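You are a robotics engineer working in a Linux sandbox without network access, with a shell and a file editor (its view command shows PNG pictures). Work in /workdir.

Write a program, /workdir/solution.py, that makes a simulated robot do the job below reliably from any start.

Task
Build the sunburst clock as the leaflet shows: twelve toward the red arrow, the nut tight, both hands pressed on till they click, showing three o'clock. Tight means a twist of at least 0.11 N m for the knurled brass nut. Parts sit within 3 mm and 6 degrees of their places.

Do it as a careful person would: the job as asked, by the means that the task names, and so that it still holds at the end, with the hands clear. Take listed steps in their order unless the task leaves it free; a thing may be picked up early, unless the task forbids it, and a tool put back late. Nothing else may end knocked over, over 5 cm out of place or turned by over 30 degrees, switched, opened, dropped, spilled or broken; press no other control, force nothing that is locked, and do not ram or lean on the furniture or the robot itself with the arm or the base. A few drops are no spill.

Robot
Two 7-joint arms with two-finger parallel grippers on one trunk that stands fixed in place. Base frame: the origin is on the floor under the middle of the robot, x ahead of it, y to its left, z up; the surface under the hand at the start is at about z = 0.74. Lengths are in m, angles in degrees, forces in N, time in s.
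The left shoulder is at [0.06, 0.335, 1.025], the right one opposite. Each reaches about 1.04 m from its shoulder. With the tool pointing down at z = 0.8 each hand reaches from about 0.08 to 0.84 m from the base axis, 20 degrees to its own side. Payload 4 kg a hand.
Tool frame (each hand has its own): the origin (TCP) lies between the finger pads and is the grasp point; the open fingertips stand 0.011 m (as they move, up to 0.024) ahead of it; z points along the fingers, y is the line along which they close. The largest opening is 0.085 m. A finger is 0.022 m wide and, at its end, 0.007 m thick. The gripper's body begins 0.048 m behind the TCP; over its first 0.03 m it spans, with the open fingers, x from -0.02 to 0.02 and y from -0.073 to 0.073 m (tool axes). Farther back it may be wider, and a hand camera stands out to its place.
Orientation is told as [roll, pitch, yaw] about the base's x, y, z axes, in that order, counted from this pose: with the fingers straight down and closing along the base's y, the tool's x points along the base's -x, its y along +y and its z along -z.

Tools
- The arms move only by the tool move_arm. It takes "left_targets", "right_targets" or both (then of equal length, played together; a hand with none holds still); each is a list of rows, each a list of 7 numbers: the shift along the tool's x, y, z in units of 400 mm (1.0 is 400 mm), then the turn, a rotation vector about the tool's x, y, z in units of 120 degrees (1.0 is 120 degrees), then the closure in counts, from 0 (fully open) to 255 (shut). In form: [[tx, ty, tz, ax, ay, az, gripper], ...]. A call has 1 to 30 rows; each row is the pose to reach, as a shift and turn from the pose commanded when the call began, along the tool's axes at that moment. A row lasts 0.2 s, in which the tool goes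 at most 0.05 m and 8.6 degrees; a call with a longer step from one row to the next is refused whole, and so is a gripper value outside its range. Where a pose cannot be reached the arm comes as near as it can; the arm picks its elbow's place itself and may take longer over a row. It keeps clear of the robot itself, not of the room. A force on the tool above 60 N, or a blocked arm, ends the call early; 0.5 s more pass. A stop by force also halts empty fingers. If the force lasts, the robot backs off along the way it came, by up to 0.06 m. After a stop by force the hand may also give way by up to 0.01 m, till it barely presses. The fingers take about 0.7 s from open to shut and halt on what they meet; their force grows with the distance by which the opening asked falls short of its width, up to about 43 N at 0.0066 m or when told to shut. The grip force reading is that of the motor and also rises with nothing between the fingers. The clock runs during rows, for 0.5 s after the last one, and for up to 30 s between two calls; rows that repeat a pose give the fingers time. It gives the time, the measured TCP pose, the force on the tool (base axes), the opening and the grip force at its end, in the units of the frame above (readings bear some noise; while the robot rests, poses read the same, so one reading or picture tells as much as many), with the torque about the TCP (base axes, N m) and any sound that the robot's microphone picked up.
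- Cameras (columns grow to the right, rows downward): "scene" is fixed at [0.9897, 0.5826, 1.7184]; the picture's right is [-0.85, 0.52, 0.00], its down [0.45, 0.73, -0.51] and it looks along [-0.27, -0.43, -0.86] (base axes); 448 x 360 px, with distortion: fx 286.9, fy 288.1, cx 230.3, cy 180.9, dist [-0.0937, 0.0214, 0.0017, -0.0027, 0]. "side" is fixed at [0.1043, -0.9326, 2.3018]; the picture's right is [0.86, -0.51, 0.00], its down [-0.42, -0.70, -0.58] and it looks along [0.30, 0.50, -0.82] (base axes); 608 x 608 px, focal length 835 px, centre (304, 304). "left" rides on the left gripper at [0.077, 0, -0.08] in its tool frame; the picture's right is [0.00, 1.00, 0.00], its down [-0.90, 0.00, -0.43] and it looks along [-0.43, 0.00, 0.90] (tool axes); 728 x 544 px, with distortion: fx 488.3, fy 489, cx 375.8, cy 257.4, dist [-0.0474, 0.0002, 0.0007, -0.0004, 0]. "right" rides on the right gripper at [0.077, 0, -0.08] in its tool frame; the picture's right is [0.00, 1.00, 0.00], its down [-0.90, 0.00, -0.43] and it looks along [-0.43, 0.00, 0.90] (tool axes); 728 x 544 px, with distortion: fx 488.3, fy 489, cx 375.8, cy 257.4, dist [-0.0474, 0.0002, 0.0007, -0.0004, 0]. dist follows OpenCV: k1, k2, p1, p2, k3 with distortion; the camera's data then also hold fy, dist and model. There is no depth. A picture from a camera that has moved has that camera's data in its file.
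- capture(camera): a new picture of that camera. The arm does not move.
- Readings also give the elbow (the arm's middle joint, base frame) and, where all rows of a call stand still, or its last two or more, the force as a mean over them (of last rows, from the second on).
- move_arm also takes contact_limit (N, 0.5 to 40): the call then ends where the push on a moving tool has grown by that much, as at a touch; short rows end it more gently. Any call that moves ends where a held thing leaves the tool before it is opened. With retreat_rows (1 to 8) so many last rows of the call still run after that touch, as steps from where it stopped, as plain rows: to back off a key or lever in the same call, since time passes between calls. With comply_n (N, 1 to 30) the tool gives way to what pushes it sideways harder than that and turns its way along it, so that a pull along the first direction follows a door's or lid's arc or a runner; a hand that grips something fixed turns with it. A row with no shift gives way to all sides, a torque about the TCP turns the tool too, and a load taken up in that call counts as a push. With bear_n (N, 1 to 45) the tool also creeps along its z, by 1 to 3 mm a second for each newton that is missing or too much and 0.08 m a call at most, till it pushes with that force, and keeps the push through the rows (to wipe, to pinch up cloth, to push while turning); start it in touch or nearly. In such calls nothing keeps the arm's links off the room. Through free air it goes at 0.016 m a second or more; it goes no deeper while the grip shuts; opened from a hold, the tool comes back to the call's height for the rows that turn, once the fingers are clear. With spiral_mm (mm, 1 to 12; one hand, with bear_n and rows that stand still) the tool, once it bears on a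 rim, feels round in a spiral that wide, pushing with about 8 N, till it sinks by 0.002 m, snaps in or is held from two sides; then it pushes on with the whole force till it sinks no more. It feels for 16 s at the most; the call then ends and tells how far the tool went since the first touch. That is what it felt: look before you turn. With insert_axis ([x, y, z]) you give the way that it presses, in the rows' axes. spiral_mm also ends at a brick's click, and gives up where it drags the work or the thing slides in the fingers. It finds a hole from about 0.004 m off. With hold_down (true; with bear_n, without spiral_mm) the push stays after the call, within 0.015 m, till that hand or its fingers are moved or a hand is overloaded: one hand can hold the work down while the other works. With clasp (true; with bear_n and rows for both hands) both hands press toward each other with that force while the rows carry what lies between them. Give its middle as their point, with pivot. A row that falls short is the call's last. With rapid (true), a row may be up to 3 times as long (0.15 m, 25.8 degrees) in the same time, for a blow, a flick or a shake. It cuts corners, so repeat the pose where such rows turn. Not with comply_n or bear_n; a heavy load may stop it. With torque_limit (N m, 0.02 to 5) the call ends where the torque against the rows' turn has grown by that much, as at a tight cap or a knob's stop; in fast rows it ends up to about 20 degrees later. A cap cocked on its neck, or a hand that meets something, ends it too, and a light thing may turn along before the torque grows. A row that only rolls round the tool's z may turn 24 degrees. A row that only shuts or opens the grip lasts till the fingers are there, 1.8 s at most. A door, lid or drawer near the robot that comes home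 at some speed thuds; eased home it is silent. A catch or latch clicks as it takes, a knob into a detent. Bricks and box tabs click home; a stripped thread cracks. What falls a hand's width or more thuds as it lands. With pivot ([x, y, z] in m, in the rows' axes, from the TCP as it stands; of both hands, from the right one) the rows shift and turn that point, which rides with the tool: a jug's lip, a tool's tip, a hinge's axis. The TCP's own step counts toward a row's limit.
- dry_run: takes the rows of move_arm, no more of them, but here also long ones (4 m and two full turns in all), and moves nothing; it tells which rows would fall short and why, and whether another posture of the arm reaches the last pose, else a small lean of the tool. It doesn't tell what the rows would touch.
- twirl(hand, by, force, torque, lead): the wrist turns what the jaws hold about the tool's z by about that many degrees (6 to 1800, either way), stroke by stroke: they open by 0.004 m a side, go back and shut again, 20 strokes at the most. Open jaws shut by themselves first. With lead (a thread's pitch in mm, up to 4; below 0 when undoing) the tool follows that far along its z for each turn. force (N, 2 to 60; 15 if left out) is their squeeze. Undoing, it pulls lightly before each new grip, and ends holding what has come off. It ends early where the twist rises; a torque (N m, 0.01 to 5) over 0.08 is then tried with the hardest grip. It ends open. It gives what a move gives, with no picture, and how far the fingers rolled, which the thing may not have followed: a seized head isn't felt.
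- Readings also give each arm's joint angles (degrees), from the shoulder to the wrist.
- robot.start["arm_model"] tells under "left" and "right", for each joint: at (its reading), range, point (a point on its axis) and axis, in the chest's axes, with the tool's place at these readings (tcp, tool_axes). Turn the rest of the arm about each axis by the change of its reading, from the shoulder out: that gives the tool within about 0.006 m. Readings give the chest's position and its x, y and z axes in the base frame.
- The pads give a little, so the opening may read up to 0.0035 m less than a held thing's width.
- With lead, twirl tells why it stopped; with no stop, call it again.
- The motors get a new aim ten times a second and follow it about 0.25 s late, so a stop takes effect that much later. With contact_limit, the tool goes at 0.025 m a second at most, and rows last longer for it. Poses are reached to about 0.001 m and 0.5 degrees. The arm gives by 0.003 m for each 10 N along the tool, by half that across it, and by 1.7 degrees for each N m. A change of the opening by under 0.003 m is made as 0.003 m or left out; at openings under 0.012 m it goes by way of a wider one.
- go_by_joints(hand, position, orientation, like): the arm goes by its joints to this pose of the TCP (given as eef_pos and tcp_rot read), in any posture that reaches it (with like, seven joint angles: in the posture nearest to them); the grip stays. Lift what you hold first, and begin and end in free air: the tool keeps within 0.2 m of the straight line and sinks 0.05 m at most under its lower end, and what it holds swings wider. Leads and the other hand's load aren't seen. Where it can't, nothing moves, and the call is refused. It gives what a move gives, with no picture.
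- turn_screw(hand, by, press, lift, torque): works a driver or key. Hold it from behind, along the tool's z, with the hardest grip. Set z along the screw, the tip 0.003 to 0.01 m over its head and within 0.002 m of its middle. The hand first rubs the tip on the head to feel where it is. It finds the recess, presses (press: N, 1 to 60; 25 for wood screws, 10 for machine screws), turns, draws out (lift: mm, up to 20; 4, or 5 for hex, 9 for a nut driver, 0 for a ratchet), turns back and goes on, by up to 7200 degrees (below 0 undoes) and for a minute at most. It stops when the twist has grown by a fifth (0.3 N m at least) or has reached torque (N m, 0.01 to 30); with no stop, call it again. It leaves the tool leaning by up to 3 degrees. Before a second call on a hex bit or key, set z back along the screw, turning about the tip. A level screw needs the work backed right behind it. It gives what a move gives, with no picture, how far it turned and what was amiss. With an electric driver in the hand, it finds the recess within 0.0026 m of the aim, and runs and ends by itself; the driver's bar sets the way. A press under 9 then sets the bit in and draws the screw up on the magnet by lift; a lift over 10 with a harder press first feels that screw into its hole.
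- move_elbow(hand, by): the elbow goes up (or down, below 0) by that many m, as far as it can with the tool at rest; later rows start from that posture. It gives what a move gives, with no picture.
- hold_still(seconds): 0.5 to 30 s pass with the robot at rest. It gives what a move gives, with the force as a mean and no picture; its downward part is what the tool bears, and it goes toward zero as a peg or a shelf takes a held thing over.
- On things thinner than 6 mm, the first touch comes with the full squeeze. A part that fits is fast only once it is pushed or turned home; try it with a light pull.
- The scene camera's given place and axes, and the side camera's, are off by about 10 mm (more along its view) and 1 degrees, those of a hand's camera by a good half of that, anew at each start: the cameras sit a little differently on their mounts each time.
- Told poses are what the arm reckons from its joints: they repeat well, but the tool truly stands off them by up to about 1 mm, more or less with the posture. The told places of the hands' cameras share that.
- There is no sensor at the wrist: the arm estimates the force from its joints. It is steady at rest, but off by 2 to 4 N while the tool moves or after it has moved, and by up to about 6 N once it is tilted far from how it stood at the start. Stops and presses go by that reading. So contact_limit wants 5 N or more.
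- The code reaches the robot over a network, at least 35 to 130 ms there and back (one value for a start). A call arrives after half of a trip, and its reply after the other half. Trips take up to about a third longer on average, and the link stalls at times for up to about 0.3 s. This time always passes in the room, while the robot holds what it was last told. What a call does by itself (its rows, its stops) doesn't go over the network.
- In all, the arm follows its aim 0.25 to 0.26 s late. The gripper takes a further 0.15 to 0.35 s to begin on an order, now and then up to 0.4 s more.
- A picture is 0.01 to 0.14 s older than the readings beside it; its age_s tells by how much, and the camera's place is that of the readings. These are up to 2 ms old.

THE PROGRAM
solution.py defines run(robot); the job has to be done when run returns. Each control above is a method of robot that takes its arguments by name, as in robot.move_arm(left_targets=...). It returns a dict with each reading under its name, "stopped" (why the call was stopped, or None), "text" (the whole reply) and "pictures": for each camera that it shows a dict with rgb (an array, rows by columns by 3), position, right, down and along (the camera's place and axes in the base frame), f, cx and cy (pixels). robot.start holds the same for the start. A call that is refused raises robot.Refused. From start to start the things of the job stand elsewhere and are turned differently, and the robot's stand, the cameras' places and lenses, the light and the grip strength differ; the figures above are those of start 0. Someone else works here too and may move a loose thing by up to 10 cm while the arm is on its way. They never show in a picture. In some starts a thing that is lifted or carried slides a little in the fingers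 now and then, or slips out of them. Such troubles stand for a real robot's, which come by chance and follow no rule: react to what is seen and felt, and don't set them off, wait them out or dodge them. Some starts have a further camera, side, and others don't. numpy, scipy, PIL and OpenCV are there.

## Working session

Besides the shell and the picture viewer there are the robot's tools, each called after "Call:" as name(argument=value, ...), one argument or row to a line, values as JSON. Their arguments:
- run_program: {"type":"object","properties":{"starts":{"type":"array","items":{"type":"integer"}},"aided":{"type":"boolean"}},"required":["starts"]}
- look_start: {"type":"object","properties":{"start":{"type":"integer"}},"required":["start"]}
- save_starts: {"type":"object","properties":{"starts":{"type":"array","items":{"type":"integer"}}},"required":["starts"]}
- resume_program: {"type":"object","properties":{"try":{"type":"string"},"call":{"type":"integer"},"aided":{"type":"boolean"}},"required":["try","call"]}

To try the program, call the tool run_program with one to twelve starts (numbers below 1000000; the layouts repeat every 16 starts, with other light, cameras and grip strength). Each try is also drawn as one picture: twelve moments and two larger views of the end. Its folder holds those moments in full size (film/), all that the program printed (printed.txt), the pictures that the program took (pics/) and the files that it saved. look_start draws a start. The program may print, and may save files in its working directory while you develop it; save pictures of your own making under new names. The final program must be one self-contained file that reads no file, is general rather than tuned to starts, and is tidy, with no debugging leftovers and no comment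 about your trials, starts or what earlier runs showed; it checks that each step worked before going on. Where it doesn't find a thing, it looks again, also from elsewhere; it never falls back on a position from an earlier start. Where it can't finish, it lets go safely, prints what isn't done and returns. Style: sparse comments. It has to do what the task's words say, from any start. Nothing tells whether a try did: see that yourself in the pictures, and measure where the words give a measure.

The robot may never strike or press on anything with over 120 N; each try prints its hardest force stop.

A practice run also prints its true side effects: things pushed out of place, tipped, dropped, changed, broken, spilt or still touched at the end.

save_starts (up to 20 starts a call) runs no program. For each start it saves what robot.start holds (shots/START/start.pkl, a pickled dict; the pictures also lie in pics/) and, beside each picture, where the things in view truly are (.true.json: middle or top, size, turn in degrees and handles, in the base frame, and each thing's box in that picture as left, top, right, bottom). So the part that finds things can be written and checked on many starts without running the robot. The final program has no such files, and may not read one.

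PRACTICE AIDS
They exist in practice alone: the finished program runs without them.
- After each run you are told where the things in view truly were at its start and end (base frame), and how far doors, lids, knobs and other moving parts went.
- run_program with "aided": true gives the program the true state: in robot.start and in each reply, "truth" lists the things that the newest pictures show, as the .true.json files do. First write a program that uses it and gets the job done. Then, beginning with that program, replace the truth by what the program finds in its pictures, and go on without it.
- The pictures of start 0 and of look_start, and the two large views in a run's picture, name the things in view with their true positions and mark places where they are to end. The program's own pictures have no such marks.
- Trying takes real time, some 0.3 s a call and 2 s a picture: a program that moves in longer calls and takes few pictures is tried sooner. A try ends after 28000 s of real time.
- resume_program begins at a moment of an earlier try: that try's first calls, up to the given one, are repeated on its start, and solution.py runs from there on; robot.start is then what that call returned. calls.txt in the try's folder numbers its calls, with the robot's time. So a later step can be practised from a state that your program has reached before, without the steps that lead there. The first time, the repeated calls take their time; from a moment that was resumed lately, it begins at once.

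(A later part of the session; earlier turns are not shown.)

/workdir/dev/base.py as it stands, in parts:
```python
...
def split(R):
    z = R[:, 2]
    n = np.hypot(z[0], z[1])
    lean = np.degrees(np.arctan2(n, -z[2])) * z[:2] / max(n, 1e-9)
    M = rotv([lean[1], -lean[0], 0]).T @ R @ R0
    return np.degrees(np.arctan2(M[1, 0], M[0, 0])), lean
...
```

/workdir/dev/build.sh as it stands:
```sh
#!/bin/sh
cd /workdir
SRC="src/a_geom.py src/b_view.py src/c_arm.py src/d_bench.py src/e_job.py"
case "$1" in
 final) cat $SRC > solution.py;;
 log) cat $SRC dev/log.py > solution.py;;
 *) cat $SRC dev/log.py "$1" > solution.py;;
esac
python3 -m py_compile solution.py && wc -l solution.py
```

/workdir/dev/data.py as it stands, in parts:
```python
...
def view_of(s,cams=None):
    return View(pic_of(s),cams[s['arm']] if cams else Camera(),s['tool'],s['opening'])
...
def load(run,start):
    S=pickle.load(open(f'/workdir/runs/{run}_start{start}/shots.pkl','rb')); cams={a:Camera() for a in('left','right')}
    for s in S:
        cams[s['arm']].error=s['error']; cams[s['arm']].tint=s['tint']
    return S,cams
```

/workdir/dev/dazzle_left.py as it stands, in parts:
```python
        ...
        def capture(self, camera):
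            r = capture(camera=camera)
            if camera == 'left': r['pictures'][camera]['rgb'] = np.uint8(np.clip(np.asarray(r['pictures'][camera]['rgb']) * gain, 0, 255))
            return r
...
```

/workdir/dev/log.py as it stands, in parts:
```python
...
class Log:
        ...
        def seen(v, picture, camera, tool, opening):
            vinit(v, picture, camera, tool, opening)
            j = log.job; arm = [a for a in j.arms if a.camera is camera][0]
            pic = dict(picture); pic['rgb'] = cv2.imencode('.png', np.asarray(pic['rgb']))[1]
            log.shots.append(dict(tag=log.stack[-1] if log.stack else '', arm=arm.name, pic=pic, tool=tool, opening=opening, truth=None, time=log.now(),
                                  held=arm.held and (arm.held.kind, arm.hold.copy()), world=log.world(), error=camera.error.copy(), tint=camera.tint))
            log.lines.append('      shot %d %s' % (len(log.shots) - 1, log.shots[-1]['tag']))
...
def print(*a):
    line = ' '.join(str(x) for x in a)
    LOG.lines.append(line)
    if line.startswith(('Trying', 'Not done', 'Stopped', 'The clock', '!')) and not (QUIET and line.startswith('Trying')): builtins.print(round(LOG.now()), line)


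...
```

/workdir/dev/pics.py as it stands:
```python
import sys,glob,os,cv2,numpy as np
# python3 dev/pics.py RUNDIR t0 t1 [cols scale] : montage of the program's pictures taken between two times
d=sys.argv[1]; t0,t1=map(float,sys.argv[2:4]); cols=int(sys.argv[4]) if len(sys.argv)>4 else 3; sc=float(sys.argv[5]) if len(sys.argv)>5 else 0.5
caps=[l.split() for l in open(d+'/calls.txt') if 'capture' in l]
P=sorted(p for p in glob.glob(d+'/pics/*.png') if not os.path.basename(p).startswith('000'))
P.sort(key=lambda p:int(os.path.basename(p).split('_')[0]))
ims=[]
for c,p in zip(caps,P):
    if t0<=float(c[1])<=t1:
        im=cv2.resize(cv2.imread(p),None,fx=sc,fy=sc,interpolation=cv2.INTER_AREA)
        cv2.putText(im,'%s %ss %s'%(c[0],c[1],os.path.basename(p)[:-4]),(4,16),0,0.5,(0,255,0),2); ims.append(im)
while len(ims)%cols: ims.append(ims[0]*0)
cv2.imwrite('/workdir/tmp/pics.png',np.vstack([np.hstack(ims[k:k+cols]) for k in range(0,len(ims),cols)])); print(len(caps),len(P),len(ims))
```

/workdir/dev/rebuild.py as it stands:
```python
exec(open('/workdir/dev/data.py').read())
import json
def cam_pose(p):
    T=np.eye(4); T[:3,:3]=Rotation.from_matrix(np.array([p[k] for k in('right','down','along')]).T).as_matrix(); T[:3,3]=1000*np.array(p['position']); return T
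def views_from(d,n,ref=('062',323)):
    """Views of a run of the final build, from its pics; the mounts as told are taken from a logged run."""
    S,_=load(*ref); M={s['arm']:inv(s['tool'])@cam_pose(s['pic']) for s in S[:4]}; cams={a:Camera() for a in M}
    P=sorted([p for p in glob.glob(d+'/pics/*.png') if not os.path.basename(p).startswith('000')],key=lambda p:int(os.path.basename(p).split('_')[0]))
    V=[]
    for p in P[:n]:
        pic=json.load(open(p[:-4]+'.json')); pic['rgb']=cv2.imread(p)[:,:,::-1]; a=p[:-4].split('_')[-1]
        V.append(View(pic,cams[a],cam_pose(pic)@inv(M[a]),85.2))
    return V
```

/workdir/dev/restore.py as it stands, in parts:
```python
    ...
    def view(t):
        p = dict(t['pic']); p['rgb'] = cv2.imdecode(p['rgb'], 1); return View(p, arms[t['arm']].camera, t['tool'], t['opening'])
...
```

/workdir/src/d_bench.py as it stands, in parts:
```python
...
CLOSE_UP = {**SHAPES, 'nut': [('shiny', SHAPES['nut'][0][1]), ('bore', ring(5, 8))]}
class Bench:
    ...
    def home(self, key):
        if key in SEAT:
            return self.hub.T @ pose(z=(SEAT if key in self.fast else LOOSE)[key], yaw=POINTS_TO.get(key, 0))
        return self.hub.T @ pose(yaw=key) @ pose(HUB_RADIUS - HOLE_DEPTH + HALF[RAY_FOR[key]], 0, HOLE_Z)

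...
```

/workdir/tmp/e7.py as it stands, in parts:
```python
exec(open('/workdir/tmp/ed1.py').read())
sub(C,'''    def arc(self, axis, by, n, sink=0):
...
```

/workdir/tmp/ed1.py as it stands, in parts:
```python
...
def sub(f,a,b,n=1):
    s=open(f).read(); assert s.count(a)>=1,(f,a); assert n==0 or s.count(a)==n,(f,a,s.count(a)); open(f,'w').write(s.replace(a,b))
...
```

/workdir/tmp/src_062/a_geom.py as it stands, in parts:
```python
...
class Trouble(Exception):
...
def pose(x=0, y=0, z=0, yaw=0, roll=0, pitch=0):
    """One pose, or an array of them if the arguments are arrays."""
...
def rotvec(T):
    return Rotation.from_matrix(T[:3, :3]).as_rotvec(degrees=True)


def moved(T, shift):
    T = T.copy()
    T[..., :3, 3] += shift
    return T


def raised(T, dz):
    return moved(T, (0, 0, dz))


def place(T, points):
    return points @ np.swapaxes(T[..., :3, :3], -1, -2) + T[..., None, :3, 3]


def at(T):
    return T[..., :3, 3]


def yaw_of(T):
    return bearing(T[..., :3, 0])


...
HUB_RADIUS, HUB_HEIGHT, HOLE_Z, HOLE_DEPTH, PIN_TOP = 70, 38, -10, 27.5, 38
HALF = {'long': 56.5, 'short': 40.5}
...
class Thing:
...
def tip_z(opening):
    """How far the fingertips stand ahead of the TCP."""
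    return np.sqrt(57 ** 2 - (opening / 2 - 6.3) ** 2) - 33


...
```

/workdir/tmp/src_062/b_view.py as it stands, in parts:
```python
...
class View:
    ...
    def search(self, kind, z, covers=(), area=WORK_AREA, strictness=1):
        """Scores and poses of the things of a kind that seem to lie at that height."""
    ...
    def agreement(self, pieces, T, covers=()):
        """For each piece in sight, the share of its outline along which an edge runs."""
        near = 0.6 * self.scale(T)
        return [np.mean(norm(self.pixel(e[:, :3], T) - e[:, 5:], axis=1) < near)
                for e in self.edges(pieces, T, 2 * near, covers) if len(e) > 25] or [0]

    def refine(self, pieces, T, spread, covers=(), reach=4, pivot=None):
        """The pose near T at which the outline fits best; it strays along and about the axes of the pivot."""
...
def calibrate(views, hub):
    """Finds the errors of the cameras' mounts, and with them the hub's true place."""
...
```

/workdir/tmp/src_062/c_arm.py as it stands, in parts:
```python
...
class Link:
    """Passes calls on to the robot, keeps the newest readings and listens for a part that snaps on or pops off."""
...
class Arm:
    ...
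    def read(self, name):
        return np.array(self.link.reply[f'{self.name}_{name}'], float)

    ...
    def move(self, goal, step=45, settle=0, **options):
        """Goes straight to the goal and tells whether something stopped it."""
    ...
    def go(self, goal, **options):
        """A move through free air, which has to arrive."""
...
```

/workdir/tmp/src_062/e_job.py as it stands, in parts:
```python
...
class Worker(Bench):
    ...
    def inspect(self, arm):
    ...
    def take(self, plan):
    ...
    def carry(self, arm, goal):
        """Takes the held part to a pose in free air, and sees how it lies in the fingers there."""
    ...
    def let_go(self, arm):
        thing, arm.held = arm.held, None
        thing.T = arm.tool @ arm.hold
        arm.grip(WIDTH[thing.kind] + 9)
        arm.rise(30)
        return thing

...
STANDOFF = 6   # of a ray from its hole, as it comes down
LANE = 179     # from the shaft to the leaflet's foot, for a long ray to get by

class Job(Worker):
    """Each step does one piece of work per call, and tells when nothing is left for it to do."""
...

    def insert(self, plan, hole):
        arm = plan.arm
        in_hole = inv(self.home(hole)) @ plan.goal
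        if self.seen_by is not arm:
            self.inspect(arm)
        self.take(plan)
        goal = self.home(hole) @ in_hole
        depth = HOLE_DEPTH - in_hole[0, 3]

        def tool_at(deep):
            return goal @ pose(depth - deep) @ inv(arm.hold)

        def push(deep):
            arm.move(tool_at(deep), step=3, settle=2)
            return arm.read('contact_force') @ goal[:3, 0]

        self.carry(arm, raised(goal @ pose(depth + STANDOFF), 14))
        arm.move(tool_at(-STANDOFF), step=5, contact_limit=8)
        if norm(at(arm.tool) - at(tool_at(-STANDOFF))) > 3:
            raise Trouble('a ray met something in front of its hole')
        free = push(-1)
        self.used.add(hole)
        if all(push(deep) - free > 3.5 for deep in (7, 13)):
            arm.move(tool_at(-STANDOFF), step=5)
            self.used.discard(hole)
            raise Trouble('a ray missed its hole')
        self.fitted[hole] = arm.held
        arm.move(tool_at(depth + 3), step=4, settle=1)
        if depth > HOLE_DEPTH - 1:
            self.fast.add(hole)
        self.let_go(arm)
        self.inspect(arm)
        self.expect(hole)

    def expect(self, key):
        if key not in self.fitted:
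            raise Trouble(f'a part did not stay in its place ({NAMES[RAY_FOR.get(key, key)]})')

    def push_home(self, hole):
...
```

View /workdir/tmp/pics.png

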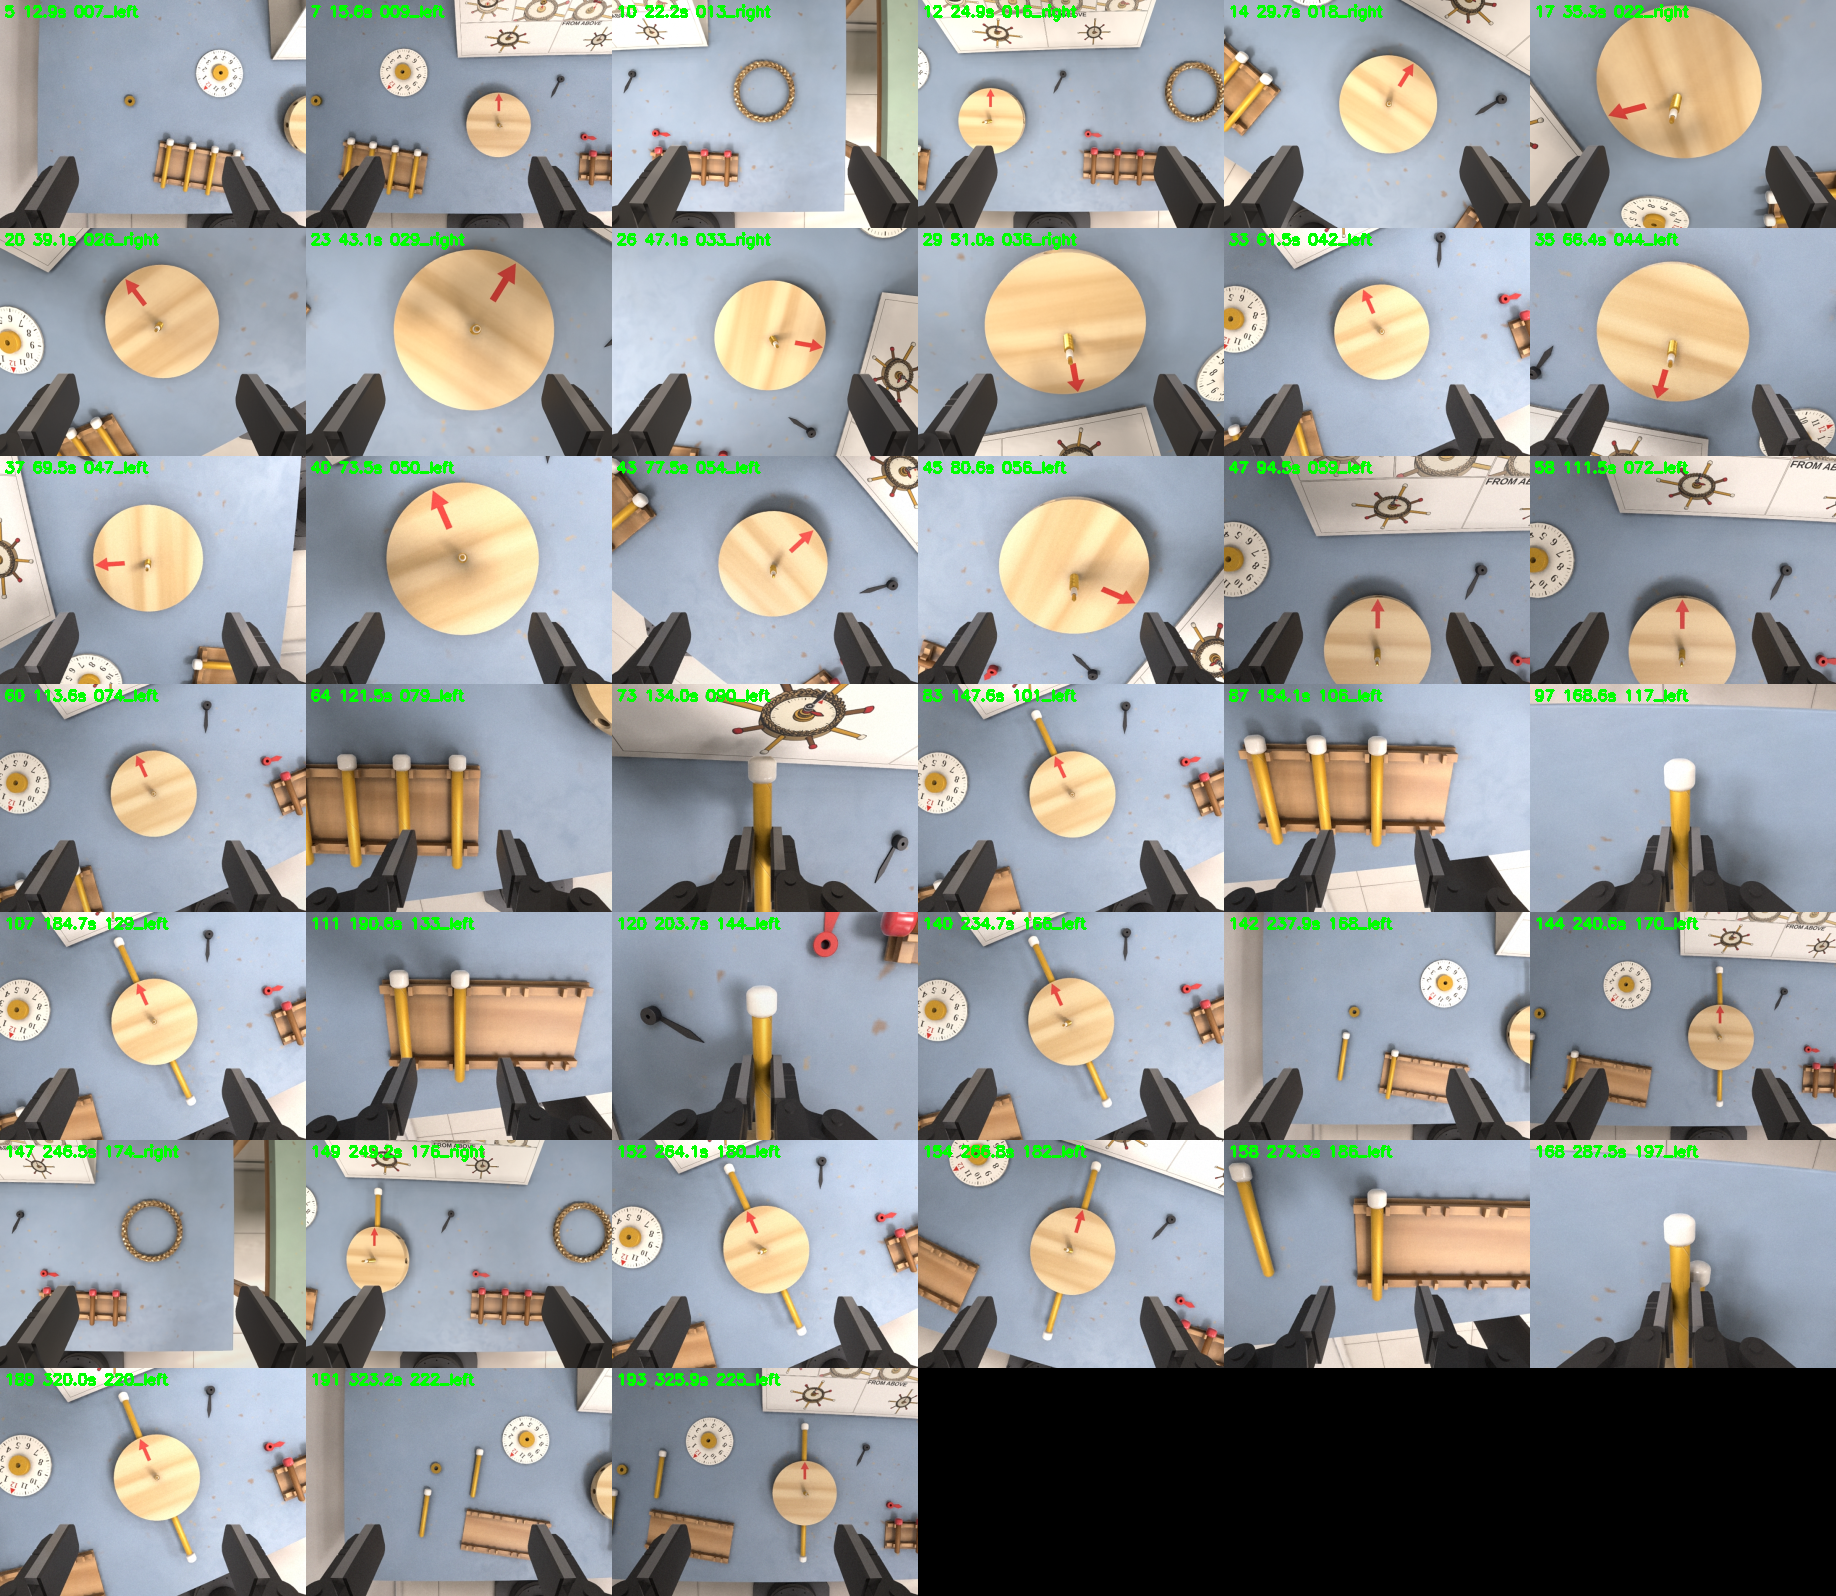

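```bash
cd /workdir; cat > tmp/h14.py <<'E'
exec(open('/workdir/dev/rebuild.py').read())
for d in sys.argv[1:]:
    V=views_from(d,18)
    hubs=[f for v in V[:4] for f in v.search('hub',778)]
    T=max(hubs,key=lambda f:f[0])[1]
    T=calibrate(V[4:16],T)
    print(d,at(T),yaw_of(T),V[4].camera.error,V[10].camera.error)
E
python3 tmp/h14.py runs/066_start50007 runs/064_start327; python3 dev/pics.py runs/066_start50007 130 205 3 0.8; sed -n 118,142p runs/066_start50007/calls.txt | tr '\n' ';'
```

```text
runs/066_start50007 [695.61  49.92 778.13] -0.034104059693461156 [ 0.86  4.28  7.4   0.09  0.5  -0.66] [ 4.56 -2.68 -2.86  0.34  0.32 -0.01]
runs/064_start327 [695.4   50.93 777.96] -0.034757398666426964 [-0.38  3.93  2.65 -0.38  0.49  0.04] [ 2.56 -8.35  4.18  0.27  0.05 -0.29]
529 529 9
118 201.8 s move_arm;119 203.6 s move_arm;120 203.7 s capture;121 205.0 s move_arm;122 206.4 s move_arm;123 208.0 s move_arm;124 209.7 s move_arm;125 210.7 s move_arm;126 212.4 s move_arm;127 213.1 s move_arm;128 217.8 s move_arm;129 218.8 s move_arm;130 222.5 s move_arm;131 223.3 s move_arm;132 224.7 s move_arm;133 225.8 s move_arm;134 226.6 s move_arm;135 227.7 s move_arm;136 228.9 s move_arm;137 229.7 s move_arm;138 233.1 s move_arm;139 234.6 s move_arm;140 234.7 s capture;141 237.9 s move_arm;142 237.9 s capture;
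```

View /workdir/tmp/pics.png

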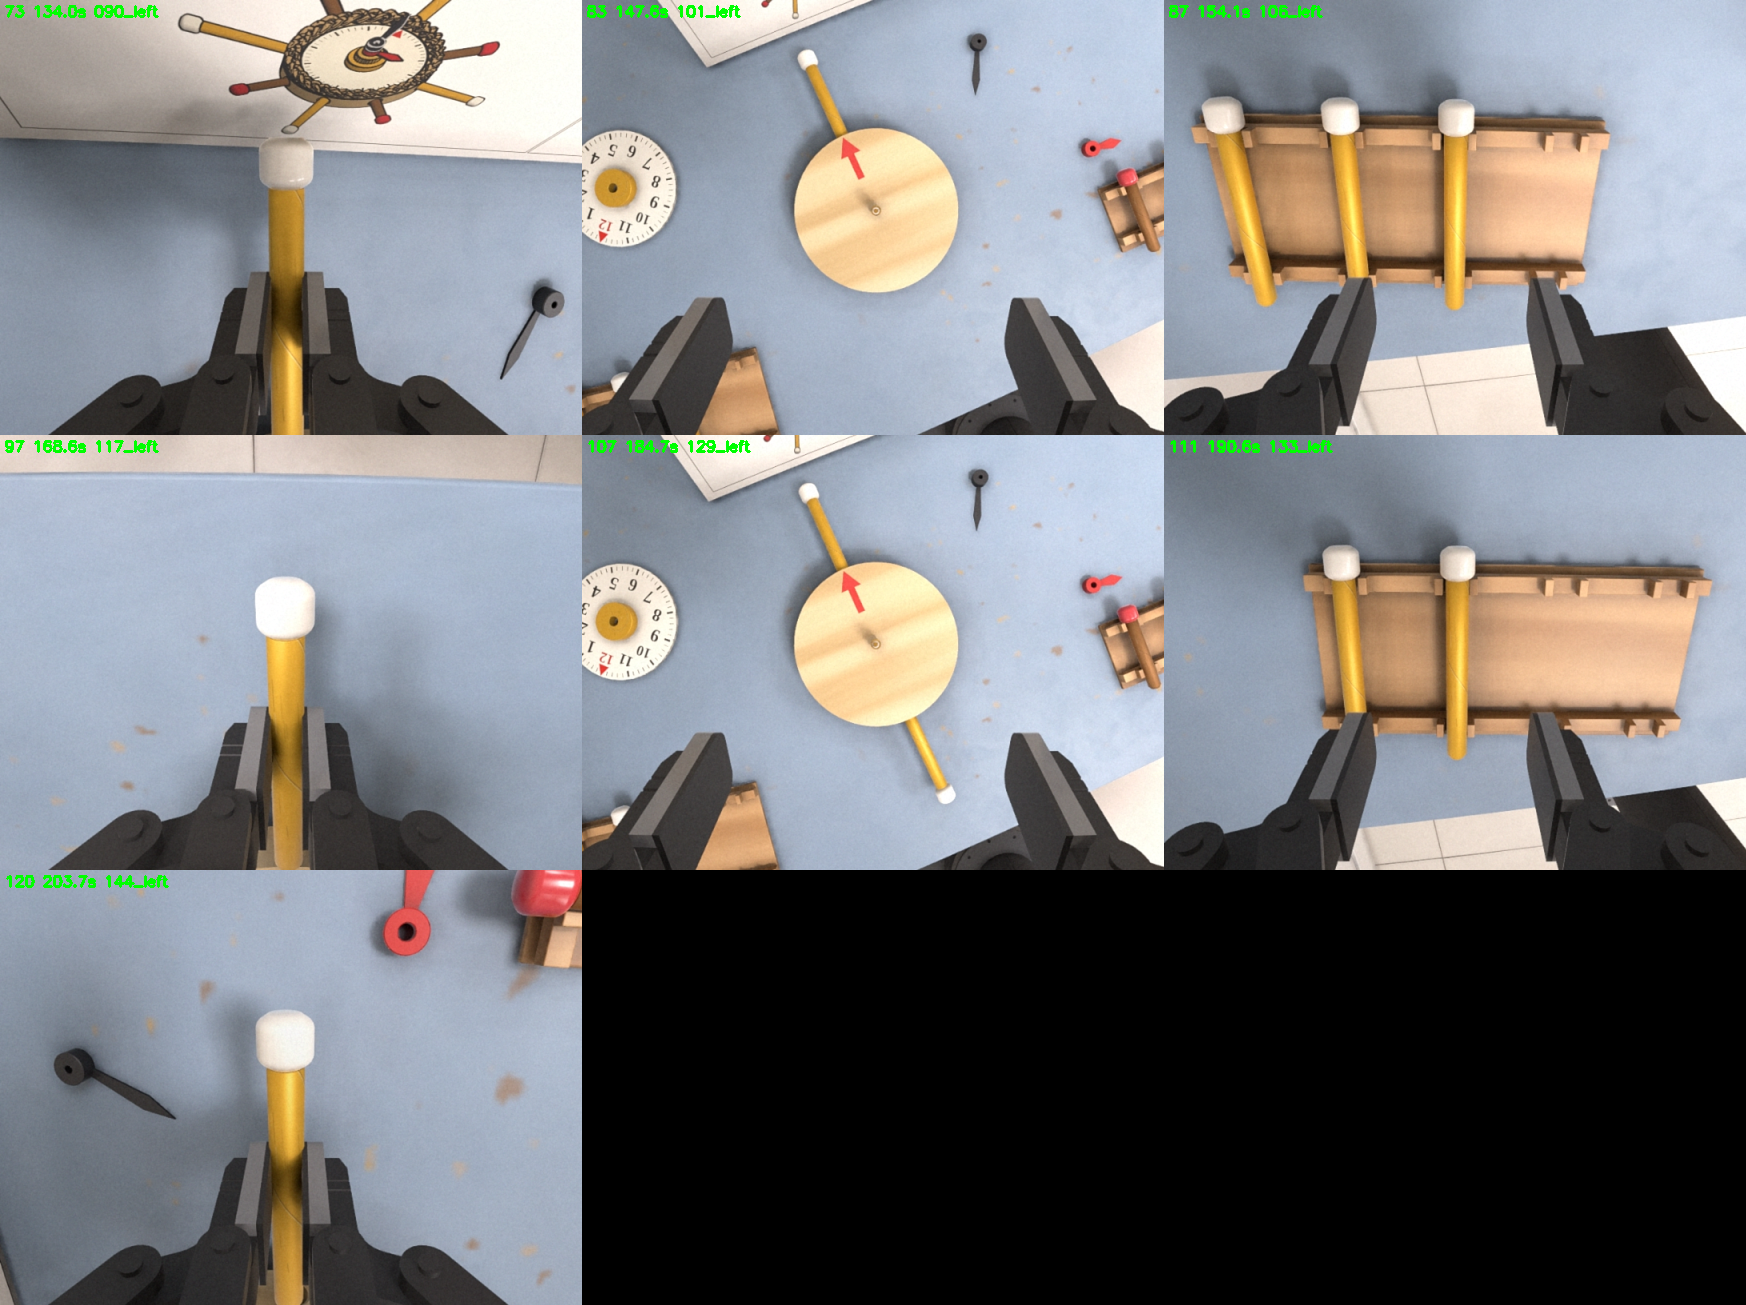

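```bash
cd /workdir; cat > dev/miss.py <<'E'


def experiment(robot):
    link = Link(robot); arm = Arm(link, 'left'); arm.closure = 255
    def tell(tag):
        r = robot.capture(camera='left'); tr = r['truth']; tr = tr if isinstance(tr, list) else tr['things']
        s = robot.capture(camera='scene')['truth']; s = s if isinstance(s, list) else s['things']
        T = arm.tool; seen = {}
        for t in tr + s:
            c = np.array(t['centre']) * 1000
            if 'hub' in t['name'] or ('long gold' in t['name'] and norm(c - at(T)) < 50): seen[t['name']] = (c.round(), t['yaw'], t['tilt'], t.get('foot_top_z'))
        builtins.print(tag, at(T).round(1), 'rot', arm.read('tcp_rot'), 'F', arm.read('contact_force'), *seen.values())
    tell('start')
    T0 = arm.tool
    arm.move(raised(T0, -14), step=5, contact_limit=8); tell('down')
    for deep in (-1, 7, 13):
        arm.move(moved(raised(T0, -14), (0, 6 + deep, 0)), step=3, settle=2); tell('deep %d' % deep)
    arm.move(raised(T0, -14), step=5); tell('back')
E
dev/build.sh dev/miss.py
```

```text
1874 solution.py
```

Call:
resume_program(
  try="066_start50007",
  call=119,
  aided=true,
)

```text
start 50007: the program ran to its end; ended at 211 s after 17 calls; force stops 0; side effects: ck long is still touched; picture: runs/067_start50007/film.png
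truly, at the start (base frame, m): long gold ray middle [0.607, 0.392, 0.758], turned -99.0 degrees; long gold ray middle [0.598, 0.341, 0.758], turned -99.0 degrees; long gold ray middle [0.59, 0.289, 0.758], turned -99.0 degrees; long gold ray middle [0.582, 0.238, 0.758], turned -99.0 degrees; short brown ray middle [0.594, -0.172, 0.758], turned -92.0 degrees; short brown ray middle [0.592, -0.224, 0.758], turned -92.0 degrees; short brown ray middle [0.59, -0.276, 0.758], turned -92.0 degrees; short brown ray middle [0.588, -0.328, 0.758], turned -92.0 degrees; clock dial middle [0.815, 0.267, 0.747], turned 46.0 degrees; plaited bezel middle [0.76, -0.41, 0.746], turned -132.0 degrees; knurled brass nut middle [0.748, 0.478, 0.744], turned 168.0 degrees; short red hand middle [0.662, -0.173, 0.744], turned -99.0 degrees; long black hand middle [0.781, -0.094, 0.744], turned 63.0 degrees; ray rest middle [0.592, 0.315, 0.749], turned -99.0 degrees; ray rest middle [0.589, -0.25, 0.749], turned -92.0 degrees; clock hub middle [0.695, 0.05, 0.778], turned -90.0 degrees
truly, at the end (base frame, m): long gold ray middle [0.606, 0.392, 0.757], turned -99.0 degrees; long gold ray middle [0.696, -0.076, 0.766], turned -178.0 degrees; long gold ray middle [0.597, 0.05, 0.765], turned 90.0 degrees; long gold ray middle [0.794, 0.051, 0.766], turned -89.0 degrees; short brown ray middle [0.594, -0.172, 0.758], turned -92.0 degrees; short brown ray middle [0.592, -0.224, 0.758], turned -92.0 degrees; short brown ray middle [0.59, -0.276, 0.758], turned -92.0 degrees; short brown ray middle [0.588, -0.328, 0.758], turned -92.0 degrees; clock dial middle [0.815, 0.267, 0.747], turned 46.0 degrees; plaited bezel middle [0.76, -0.41, 0.746], turned -132.0 degrees; knurled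 brass nut middle [0.748, 0.478, 0.744], turned 168.0 degrees; short red hand middle [0.662, -0.173, 0.744], turned -99.0 degrees; long black hand middle [0.781, -0.094, 0.744], turned 63.0 degrees; clock hub middle [0.695, 0.051, 0.778], turned -90.0 degrees; ray rest middle [0.589, -0.25, 0.749], turned -92.0 degrees; leaflet middle [0.973, -0.072, 0.873], turned -92.0 degrees
start [693.6 -84.7 799.8] rot [-9.9  4.8 89.8] F [ 0.  -1.4  0.7] (array([696., -82., 781.]), -179.0, 87, [0.768, 0.794]) (array([696.,  50., 778.]), -90.0, 0, [0.74, 0.816])
down [693.6 -85.2 785. ] rot [-9.9  4.8 89.8] F [-1.1  0.1  1.5] (array([696., -82., 767.]), -179.0, 87, [0.753, 0.78]) (array([696.,  50., 778.]), -90.0, 0, [0.74, 0.816])
deep -1 [693.6 -79.4 786.5] rot [-9.9  4.8 89.8] F [-0.2 -2.   0.1] (array([696., -77., 768.]), -179.0, 87, [0.754, 0.781]) (array([696.,  50., 778.]), -90.0, 0, [0.74, 0.816])
deep 7 [692.1 -77.6 787.3] rot [-10.    5.5  89.6] F [-1.2 -7.8  0.8] (array([695., -75., 769.]), -179.0, 86, [0.755, 0.782]) (array([696.,  51., 778.]), -90.0, 1, [0.74, 0.817])
deep 13 [691.1 -77.1 790. ] rot [-9.9  5.9 89. ] F [  0.  -19.7   1.9] (array([694., -75., 771.]), -179.0, 86, [0.757, 0.785]) (array([695.,  51., 779.]), -90.0, 2, [0.739, 0.819])
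back [693.1 -78.4 784.6] rot [-9.8  4.  90.3] F [ -2.3 -12.    3.7] (array([696., -76., 766.]), -178.0, 88, [0.753, 0.778]) (array([695.,  51., 778.]), -90.0, 0, [0.74, 0.816])
```

```bash
cd /workdir
cat > tmp/h15.py <<'E'
import glob,re,numpy as np
R=[]
for p in sorted(glob.glob('/workdir/runs/0[456]*/log.txt')):
    for l in open(p):
        if l.strip().startswith('forces'):
            v=[(float(a),float(b)) for a,b in re.findall(r'(-?[\d.]+)\((-?[\d.]+)\)',l)]
            if len(v)>=3: R.append((v[1][0]-v[0][0],v[1][1],len(v),p.split('/')[3],l.strip()))
f=np.array([r[0] for r in R]); print(len(R),np.percentile(f,(1,10,50,90,97,99,100)))
for r in sorted(R,reverse=True)[:14]: print(r[3],r[4])
print('lag',np.percentile([r[1] for r in R],(1,10,50,90,97,99,100)))
E
python3 tmp/h15.py; grep -h "held \[" runs/0[456]*/log.txt | wc -l
```

```text
327 [-2.374 -1.1    0.2    1.8    2.422  3.896  9.7  ]
049_start1000 forces -0.7(-0.1) 9.0(4.6) 23.5(9.7) 0.4(-0.6) 1.0(0.6) 5.1(0.8)
044_start160 forces 1.0(-0.3) 9.6(5.3) 22.9(9.6) -0.4(-0.0) 0.6(0.1) 3.4(1.2)
041_start157 forces -1.0(0.2) 3.3(1.2) 2.4(-1.9) 1.4(0.7)
048_start1048 forces -0.3(-0.2) 3.7(1.7) 1.2(-2.0) 5.0(2.3)
049_start1005 forces 1.5(0.2) 5.1(1.2) 4.1(-1.2) 4.4(2.1)
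049_start1007 forces -1.8(0.7) 1.3(-0.7) 2.6(1.2)
048_start176 forces -0.4(0.1) 2.4(2.7) 5.5(2.3)
048_start176 forces -1.3(0.3) 1.5(-0.4) 1.7(0.6)
063_start1010 forces -1.0(-0.0) 1.7(-0.3) 0.1(1.4)
048_start1048 forces -0.2(1.2) 2.3(-0.0) 1.8(0.6)
050_start208 forces -0.8(0.1) 1.6(-0.4) -0.1(0.9)
051_start1004 forces 0.4(0.3) 2.8(0.2) 3.9(-0.2)
063_start323 forces 0.0(0.1) 2.4(-0.4) 0.2(0.4)
044_start171 forces -0.2(-0.4) 2.1(0.3) 4.9(1.4)
lag [-0.974 -0.5    0.     0.5    0.822  1.674  5.3  ]
574
```

```bash
cd /workdir; cat > tmp/h16.py <<'E'
exec(open('/workdir/dev/rebuild.py').read())
def est(view,kind,hold):
    pieces = CLOSE_UP[kind]
    T = max((view.tool @ pose(x) @ hold for x in sorted(np.arange(-10, 10.1, 0.5), key=abs)), key=lambda T: np.mean(view.agreement(pieces, T)))
    grip = view.tool @ pose(z=tip_z(view.opening) - 5)
    T = view.refine(pieces, T, (2, 0.7, 0.7, 1.5, 0.5, 1.5), pivot=grip, reach=2)
    ch = inv(view.tool @ hold) @ T
    return np.r_[at(ch), rotvec(ch), place(ch,np.array([[-HALF[kind],0,0]]))[0,1:], min(view.agreement(pieces,T))]
R=[]
for a in sys.argv[1:]:
    run,start=a.split(':'); S,cams=load(run,start)
    for i,s in enumerate(S):
        if s['tag']=='carry' and s['held'] and s['held'][0] in HALF:
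            cams[s['arm']].error=s['error']
            e=est(view_of(s,cams),*s['held']); R.append(e)
            if abs(e[7])>1.5 or abs(e[6])>1.5: print(a,i,s['held'][0],round(s['time']),e)
R=np.array(R); print(len(R),R.mean(0),R.std(0),np.median(np.abs(R),0))
E
(timeout 500 python3 tmp/h16.py 049:1000 044:160 063:322 063:323 063:1010 050:202 050:206 050:208 050:213 > tmp/o1.txt 2>&1 & timeout 500 python3 tmp/h16.py 041:157 048:1048 049:1005 048:176 050:219 050:220 048:173 048:187 044:171 > tmp/o2.txt 2>&1; wait); cat tmp/o1.txt tmp/o2.txt; grep -n -B8 "23.5(9.7)" runs/049_start1000/log.txt | cut -c1-150; grep -n "missed its" -B6 runs/044_start160/log.txt runs/049_start1000/log.txt| cut -c1-170
```

```text
044:160 39 long 348 [ 0.12  0.07  0.11  0.02 -1.75 -0.29  0.36 -1.62  1.  ]
063:1010 25 long 220 [ 0.05  0.09 -0.45 -0.02 -1.56  0.24 -0.14 -1.99  1.  ]
050:206 26 long 206 [-0.46 -0.34 -0.39 -0.02 -1.18 -0.03 -0.31 -1.55  0.96]
68 [-0.06  0.05 -0.41 -0.   -0.47  0.01  0.04 -0.85  0.86] [0.4  0.25 0.38 0.04 0.54 0.36 0.48 0.5  0.11] [0.24 0.17 0.45 0.01 0.44 0.24 0.33 0.92 0.87]
041:157 24 long 182 [ 0.    0.18 -0.21  0.   -2.68 -0.08  0.26 -2.86  0.97]
041:157 38 short 335 [-0.4  -0.03 -1.11  0.   -0.63  0.49 -0.38 -1.56  0.95]
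049:1005 18 long 117 [-0.43  0.63 -0.15  0.2  -0.3  -0.89  1.51 -0.45  0.65]
049:1005 28 long 212 [-0.42  0.9  -0.58 -0.01 -2.07 -0.84  1.73 -2.62  0.96]
049:1005 37 long 299 [-0.34  0.8  -0.35  0.05 -1.49 -0.78  1.58 -1.82  0.94]
049:1005 54 short 487 [-0.23  0.92 -0.98  0.01 -0.67 -1.19  1.77 -1.45  0.81]
048:176 29 long 253 [ 0.98 -0.2  -0.85 -0.   -1.36  0.76 -0.95 -2.2   0.95]
050:219 33 short 285 [ 0.43 -0.9  -0.61 -0.07 -0.32  0.92 -1.55 -0.84  0.85]
050:219 36 short 318 [-0.09 -1.06 -0.45  0.01  0.17  0.79 -1.62 -0.33  0.87]
048:173 21 long 148 [ 1.15  0.52 -0.49 -0.   -2.05 -0.17  0.69 -2.51  0.65]
048:173 24 long 183 [ 0.36  0.16 -0.7   0.   -1.78  0.02  0.14 -2.45  0.47]
048:173 27 long 213 [ 1.04  0.7  -0.53 -0.   -1.5  -0.17  0.86 -2.01  0.98]
72 [ 0.06  0.04 -0.46  0.   -0.55 -0.02  0.07 -0.97  0.84] [0.42 0.47 0.36 0.05 0.68 0.51 0.81 0.65 0.15] [0.3  0.29 0.47 0.01 0.53 0.39 0.6  0.96 0.88]
94- 423 insert 0
95- 423 take long l c23 [605 381 758] 15/21
96-      shot 53 reach_for
97-     again True [0.2 0.6 0. ] -0.0
98-      shot 54 carry
99-     held [-0.7  0.   0. ] 0.0
100-      shot 55 inspect
101-     hub [693.9  49.7] 0.1 0:-2.1
102:     forces -0.7(-0.1) 9.0(4.6) 23.5(9.7) 0.4(-0.6) 1.0(0.6) 5.1(0.8)
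runs/044_start160/log.txt-39-     hub [ 6.951e+02 -4.000e-01] 0.0 90:-0.2
runs/044_start160/log.txt-40- 181 take long r c16 [724 119 758] 21/25
runs/044_start160/log.txt-41-      shot 23 reach_for
runs/044_start160/log.txt-42-     again True [1.6 0.1 0. ] 0.4
runs/044_start160/log.txt-43-      shot 24 carry
runs/044_start160/log.txt-44-     held [-0.4  0.   0. ] 0.0
runs/044_start160/log.txt:45:Trying again: a ray missed its hole
--
runs/049_start1000/log.txt-78- 328 insert 0
runs/049_start1000/log.txt-79- 328 take long l c23 [604 329 758] 15/21
runs/049_start1000/log.txt-80-      shot 46 reach_for
runs/049_start1000/log.txt-81-     again True [0.5 0.  0. ] 0.0
runs/049_start1000/log.txt-82-      shot 47 carry
runs/049_start1000/log.txt-83-     held [-0.7  0.   0. ] 0.0
runs/049_start1000/log.txt:84:Trying again: a ray missed its hole
```

```bash
cd /workdir; cat > tmp/h17.py <<'E'
src=open('/workdir/tmp/h16.py').read().split('R=[]')[0]; exec(src)
V=views_from('runs/066_start50007',29)
T=max([f for v in V[:4] for f in v.search('hub',778)],key=lambda f:f[0])[1]; hub=calibrate(V[4:16],T)
for i,hole in ((20,0),(23,180),(26,-90)):
    v=V[i]; v.opening=10.7
    G=hub@pose(yaw=hole)@pose(70+56.5+6,0,-10+14)
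    hold=inv(v.tool)@G
    print(i,at(v.tool),at(hold),est(v,'long',hold))
for a,i in (('044:160',24),('049:1000',47)):
    S,cams=load(*a.split(':')); s=S[i]; cams[s['arm']].error=s['error']; print(a,est(view_of(s,cams),*s['held']))
E
python3 tmp/h17.py
```

```text
20 [829.4   56.56 798.22] [-5.76  2.24 16.36] [-0.8   0.94 -0.4   0.07  1.23 -0.75  1.68  0.82  0.37]
23 [557.29  47.53 799.62] [-5.92  2.31 17.49] [ 0.33  1.52 -0.01 -0.03  0.05  1.13  0.4   0.03  1.  ]
26 [695.14 -85.92 799.66] [-4.8   2.57 17.  ] [-0.92  1.72  0.27 -0.08 -1.38  0.7   1.02 -1.09  0.99]
044:160 [-0.5   0.15  0.14  0.14  0.55 -0.38  0.52  0.68  0.78]
049:1000 [-0.65  0.19 -0.45  0.02  0.24 -0.07  0.25 -0.21  0.8 ]
```

```bash
cd /workdir; cp -r src tmp/src_066; cat > tmp/e.py <<'E'
exec(open('/workdir/tmp/ed1.py').read())
s=open(J).read()
a=s.index("    def insert(self, plan, hole):"); b=s.index("    def expect(self, key):")
new='''    def insert(self, plan, hole):
        arm = plan.arm
        in_hole = inv(self.home(hole)) @ plan.goal
        if self.seen_by is not arm:
            self.inspect(arm)
        self.take(plan)
        depth = HOLE_DEPTH - in_hole[0, 3]
        mouth = self.home(hole) @ in_hole @ pose(depth)
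        self.carry(arm, raised(mouth @ pose(STANDOFF), 14))
        front = mouth @ pose(STANDOFF) @ inv(arm.hold)
        arm.move(front, step=5, contact_limit=8)
        if norm(at(arm.tool) - at(front)) > 3:
            raise Trouble('a ray met something in front of its hole')
        used, self.used = self.used, self.used | {hole}
        found = next((T for T in mouth @ PROBES if self.enter(arm, T)), None)
        if found is None:
            self.used = used
            raise Trouble('a ray missed its hole')
        self.fitted[hole] = arm.held
        arm.move(found @ pose(-depth - 3) @ inv(arm.hold), step=4, settle=1)
        if depth > HOLE_DEPTH - 1:
            self.fast.add(hole)
        self.let_go(arm)
        self.inspect(arm)
        self.expect(hole)

    def enter(self, arm, mouth):
        """Tries the held ray's tip in a hole, and draws it back if it meets the wood."""
        out, forces = mouth[:3, 0], []
        front, near, inside = mouth @ pose([STANDOFF, 1, -7]) @ inv(arm.hold)
        for T in (near, inside):
            arm.move(T, step=3, settle=2)
            forces.append(arm.read('contact_force') @ out)
        if forces[1] - forces[0] < 3.5 or (at(arm.tool) - at(inside)) @ out < 2.5:
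            return True
        arm.go(front, step=5, settle=1)

'''
open(J,'w').write(s[:a]+new+s[b:])
sub(J,"""LANE = 179 ""","""PROBES = pose(0, (0, 0, 0, 3.5, -3.5), (0, 3.5, -3.5, 0, 0))  # a ray that turned in the fingers points a little off
LANE = 179 """)
E
python3 tmp/e.py; grep -n -B4 -A3 "^PROBES" src/e_job.py
cat > dev/miss.py <<'E'


def experiment(robot):
    job = Job(robot); arm = job.arms[0]; arm.closure = 255
    def tell(tag):
        tr = robot.capture(camera='left')['truth'] + robot.capture(camera='scene')['truth']
        T = arm.tool; seen = {}
        for t in tr:
            c = np.array(t['centre']) * 1000
            if 'hub' in t['name'] or ('long gold' in t['name'] and norm(c - at(T)) < 50): seen[t['name']] = (*c.round().astype(int).tolist(), t['yaw'], t['tilt'])
        builtins.print(tag, at(T).round(1), 'F', arm.read('contact_force'), *seen.values())
    T0 = arm.tool
    for err in ((0, -6.0), (6, 3.5), (-6, 3.5), (0, 9.5), (0, 0)):
        mouth = pose(695.6, 49.9, 768, -90) @ pose(70 + 56.5, *err)
        arm.held = Thing('long', np.eye(4)); arm.hold = inv(T0) @ pose(695.6, 49.9, 768 + 14, -90) @ pose(70 + 56.5 + 6)
        arm.go(mouth @ pose(STANDOFF) @ inv(arm.hold), step=5)
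        for k, T in enumerate(mouth @ PROBES):
            r = job.enter(arm, T)
            tell('%s probe %d %s' % (err, k, r))
            if r: break
        if err != (0, 0): arm.go(T @ pose(STANDOFF) @ inv(arm.hold), step=5)
    arm.move(T @ pose(-30.5) @ inv(arm.hold), step=4, settle=1); tell('home')
    job.let_go(arm); tell('let go')
E
dev/build.sh dev/miss.py
```

```text
358-
359-TORQUE = 0.15  # N m; the margin over 0.11 covers the error of the arm's reading
360-PIN_GAP = 7.5  # between the fingertips that press a hand
361-STANDOFF = 6   # of a ray from its hole, as it comes down
362:PROBES = pose(0, (0, 0, 0, 3.5, -3.5), (0, 3.5, -3.5, 0, 0))  # a ray that turned in the fingers points a little off
363-LANE = 179     # from the shaft to the leaflet's foot, for a long ray to get by
364-
365-
1883 solution.py
```

Call:
resume_program(
  try="066_start50007",
  call=119,
  aided=true,
)

```text
start 50007: the program ran to its end; ended at 314 s after 122 calls; force stops 0; side effects: none; picture: runs/068_start50007/film.png
truly, at the start (base frame, m): long gold ray middle [0.607, 0.392, 0.758], turned -99.0 degrees; long gold ray middle [0.598, 0.341, 0.758], turned -99.0 degrees; long gold ray middle [0.59, 0.289, 0.758], turned -99.0 degrees; long gold ray middle [0.582, 0.238, 0.758], turned -99.0 degrees; short brown ray middle [0.594, -0.172, 0.758], turned -92.0 degrees; short brown ray middle [0.592, -0.224, 0.758], turned -92.0 degrees; short brown ray middle [0.59, -0.276, 0.758], turned -92.0 degrees; short brown ray middle [0.588, -0.328, 0.758], turned -92.0 degrees; clock dial middle [0.815, 0.267, 0.747], turned 46.0 degrees; plaited bezel middle [0.76, -0.41, 0.746], turned -132.0 degrees; knurled brass nut middle [0.748,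 0.478, 0.744], turned 168.0 degrees; short red hand middle [0.662, -0.173, 0.744], turned -99.0 degrees; long black hand middle [0.781, -0.094, 0.744], turned 63.0 degrees; ray rest middle [0.592, 0.315, 0.749], turned -99.0 degrees; ray rest middle [0.589, -0.25, 0.749], turned -92.0 degrees; clock hub middle [0.695, 0.05, 0.778], turned -90.0 degrees
truly, at the end (base frame, m): long gold ray middle [0.606, 0.392, 0.757], turned -99.0 degrees; long gold ray middle [0.696, -0.05, 0.766], turned -179.0 degrees; long gold ray middle [0.596, 0.049, 0.765], turned 91.0 degrees; long gold ray middle [0.794, 0.051, 0.766], turned -89.0 degrees; short brown ray middle [0.594, -0.172, 0.758], turned -92.0 degrees; short brown ray middle [0.592, -0.224, 0.758], turned -92.0 degrees; short brown ray middle [0.59, -0.276, 0.758], turned -92.0 degrees; short brown ray middle [0.588, -0.328, 0.758], turned -92.0 degrees; clock dial middle [0.815, 0.267, 0.747], turned 46.0 degrees; plaited bezel middle [0.76, -0.41, 0.746], turned -132.0 degrees; knurled brass nut middle [0.748, 0.478, 0.744], turned 168.0 degrees; short red hand middle [0.662, -0.173, 0.744], turned -99.0 degrees; long black hand middle [0.781, -0.094, 0.744], turned 63.0 degrees; clock hub middle [0.695, 0.05, 0.778], turned -90.0 degrees; ray rest middle [0.589, -0.25, 0.749], turned -92.0 degrees; leaflet middle [0.973, -0.072, 0.873], turned -92.0 degrees
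(0, -6.0) probe 0 None [693.7 -84.9 779.8] F [-0.7  0.1 -1.1] (696, -82, 760, -179.0, 87) (695, 51, 778, -90.0, 0)
(0, -6.0) probe 1 None [693.7 -84.9 782.5] F [-1.8 -0.6 -0.2] (697, -82, 764, -179.0, 87) (695, 51, 778, -90.0, 0)
(0, -6.0) probe 2 None [693.8 -85.3 776.8] F [-0.3 -1.6  0.4] (697, -83, 758, -179.0, 87) (695, 51, 778, -90.0, 0)
(0, -6.0) probe 3 None [697.2 -84.5 779.8] F [-1.2 -1.7  0.1] (700, -82, 761, -179.0, 87) (696, 50, 778, -90.0, 0)
(0, -6.0) probe 4 None [690.4 -83.9 779.7] F [-0.3 -0.2  0.9] (693, -81, 761, -179.0, 87) (695, 51, 778, -90.0, 0)
(6, 3.5) probe 0 None [699.5 -84.4 789.3] F [-0.9 -1.   0.2] (703, -82, 770, -179.0, 87) (696, 50, 778, -90.0, 0)
(6, 3.5) probe 1 None [699.9 -84.8 792.8] F [-0.9  0.8  0.2] (703, -82, 774, -179.0, 87) (695, 51, 778, -90.0, 0)
(6, 3.5) probe 2 None [699.8 -84.7 785.5] F [-0.7 -0.1  0.6] (703, -82, 767, -179.0, 87) (696, 50, 778, -90.0, 0)
(6, 3.5) probe 3 None [702.1 -85.1 789.8] F [-1.3 -0.4 -0.1] (705, -83, 771, -179.0, 87) (695, 50, 778, -90.0, 0)
(6, 3.5) probe 4 True [694.3 -73.4 789.5] F [-3.4 -3.2  0.4] (697, -71, 771, -179.0, 87) (695, 50, 778, -89.0, 0)
(-6, 3.5) probe 0 None [687.7 -85.1 789.6] F [-1.7 -0.4  0.2] (691, -82, 771, -179.0, 88) (695, 50, 778, -89.0, 0)
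(-6, 3.5) probe 1 None [686.4 -85.  793.1] F [-0.5  0.6  0.1] (690, -82, 774, -179.0, 87) (695, 50, 778, -89.0, 0)
(-6, 3.5) probe 2 None [687.5 -84.6 785.1] F [-0.6 -0.1 -0.1] (691, -82, 766, -179.0, 88) (695, 50, 778, -89.0, 0)
(-6, 3.5) probe 3 True [691.2 -71.  789.3] F [ 0.  -0.6  1.1] (694, -69, 770, -179.0, 87) (695, 50, 778, -90.0, 0)
(0, 9.5) probe 0 None [693.5 -84.1 795.5] F [-1.3 -0.7 -1.2] (697, -82, 776, -179.0, 87) (695, 51, 778, -90.0, 0)
(0, 9.5) probe 1 None [693.3 -84.6 798.7] F [ 0.1  0.1 -1.1] (696, -82, 780, -179.0, 87) (695, 51, 778, -90.0, 0)
(0, 9.5) probe 2 True [693.9 -70.8 791.4] F [-1.3  0.  -0.1] (697, -69, 773, -179.0, 87) (695, 50, 779, -89.0, 1)
(0, 0) probe 0 None [694.4 -84.  785.2] F [ 0.  -1.   0.6] (697, -81, 767, -179.0, 87) (695, 50, 778, -89.0, 0)
(0, 0) probe 1 True [693.8 -71.3 789.6] F [-1.3 -0.8  0. ] (697, -69, 771, -179.0, 87) (695, 50, 778, -89.0, 0)
home [692.4 -51.7 790.1] F [-2.5 -4.   1. ] (695, -49, 771, -179.0, 87) (695, 51, 778, -90.0, 1)
let go [693.4 -48.7 819.2] F [-1.3 -0.6  0.4] (695, 50, 778, -90.0, 0)
```

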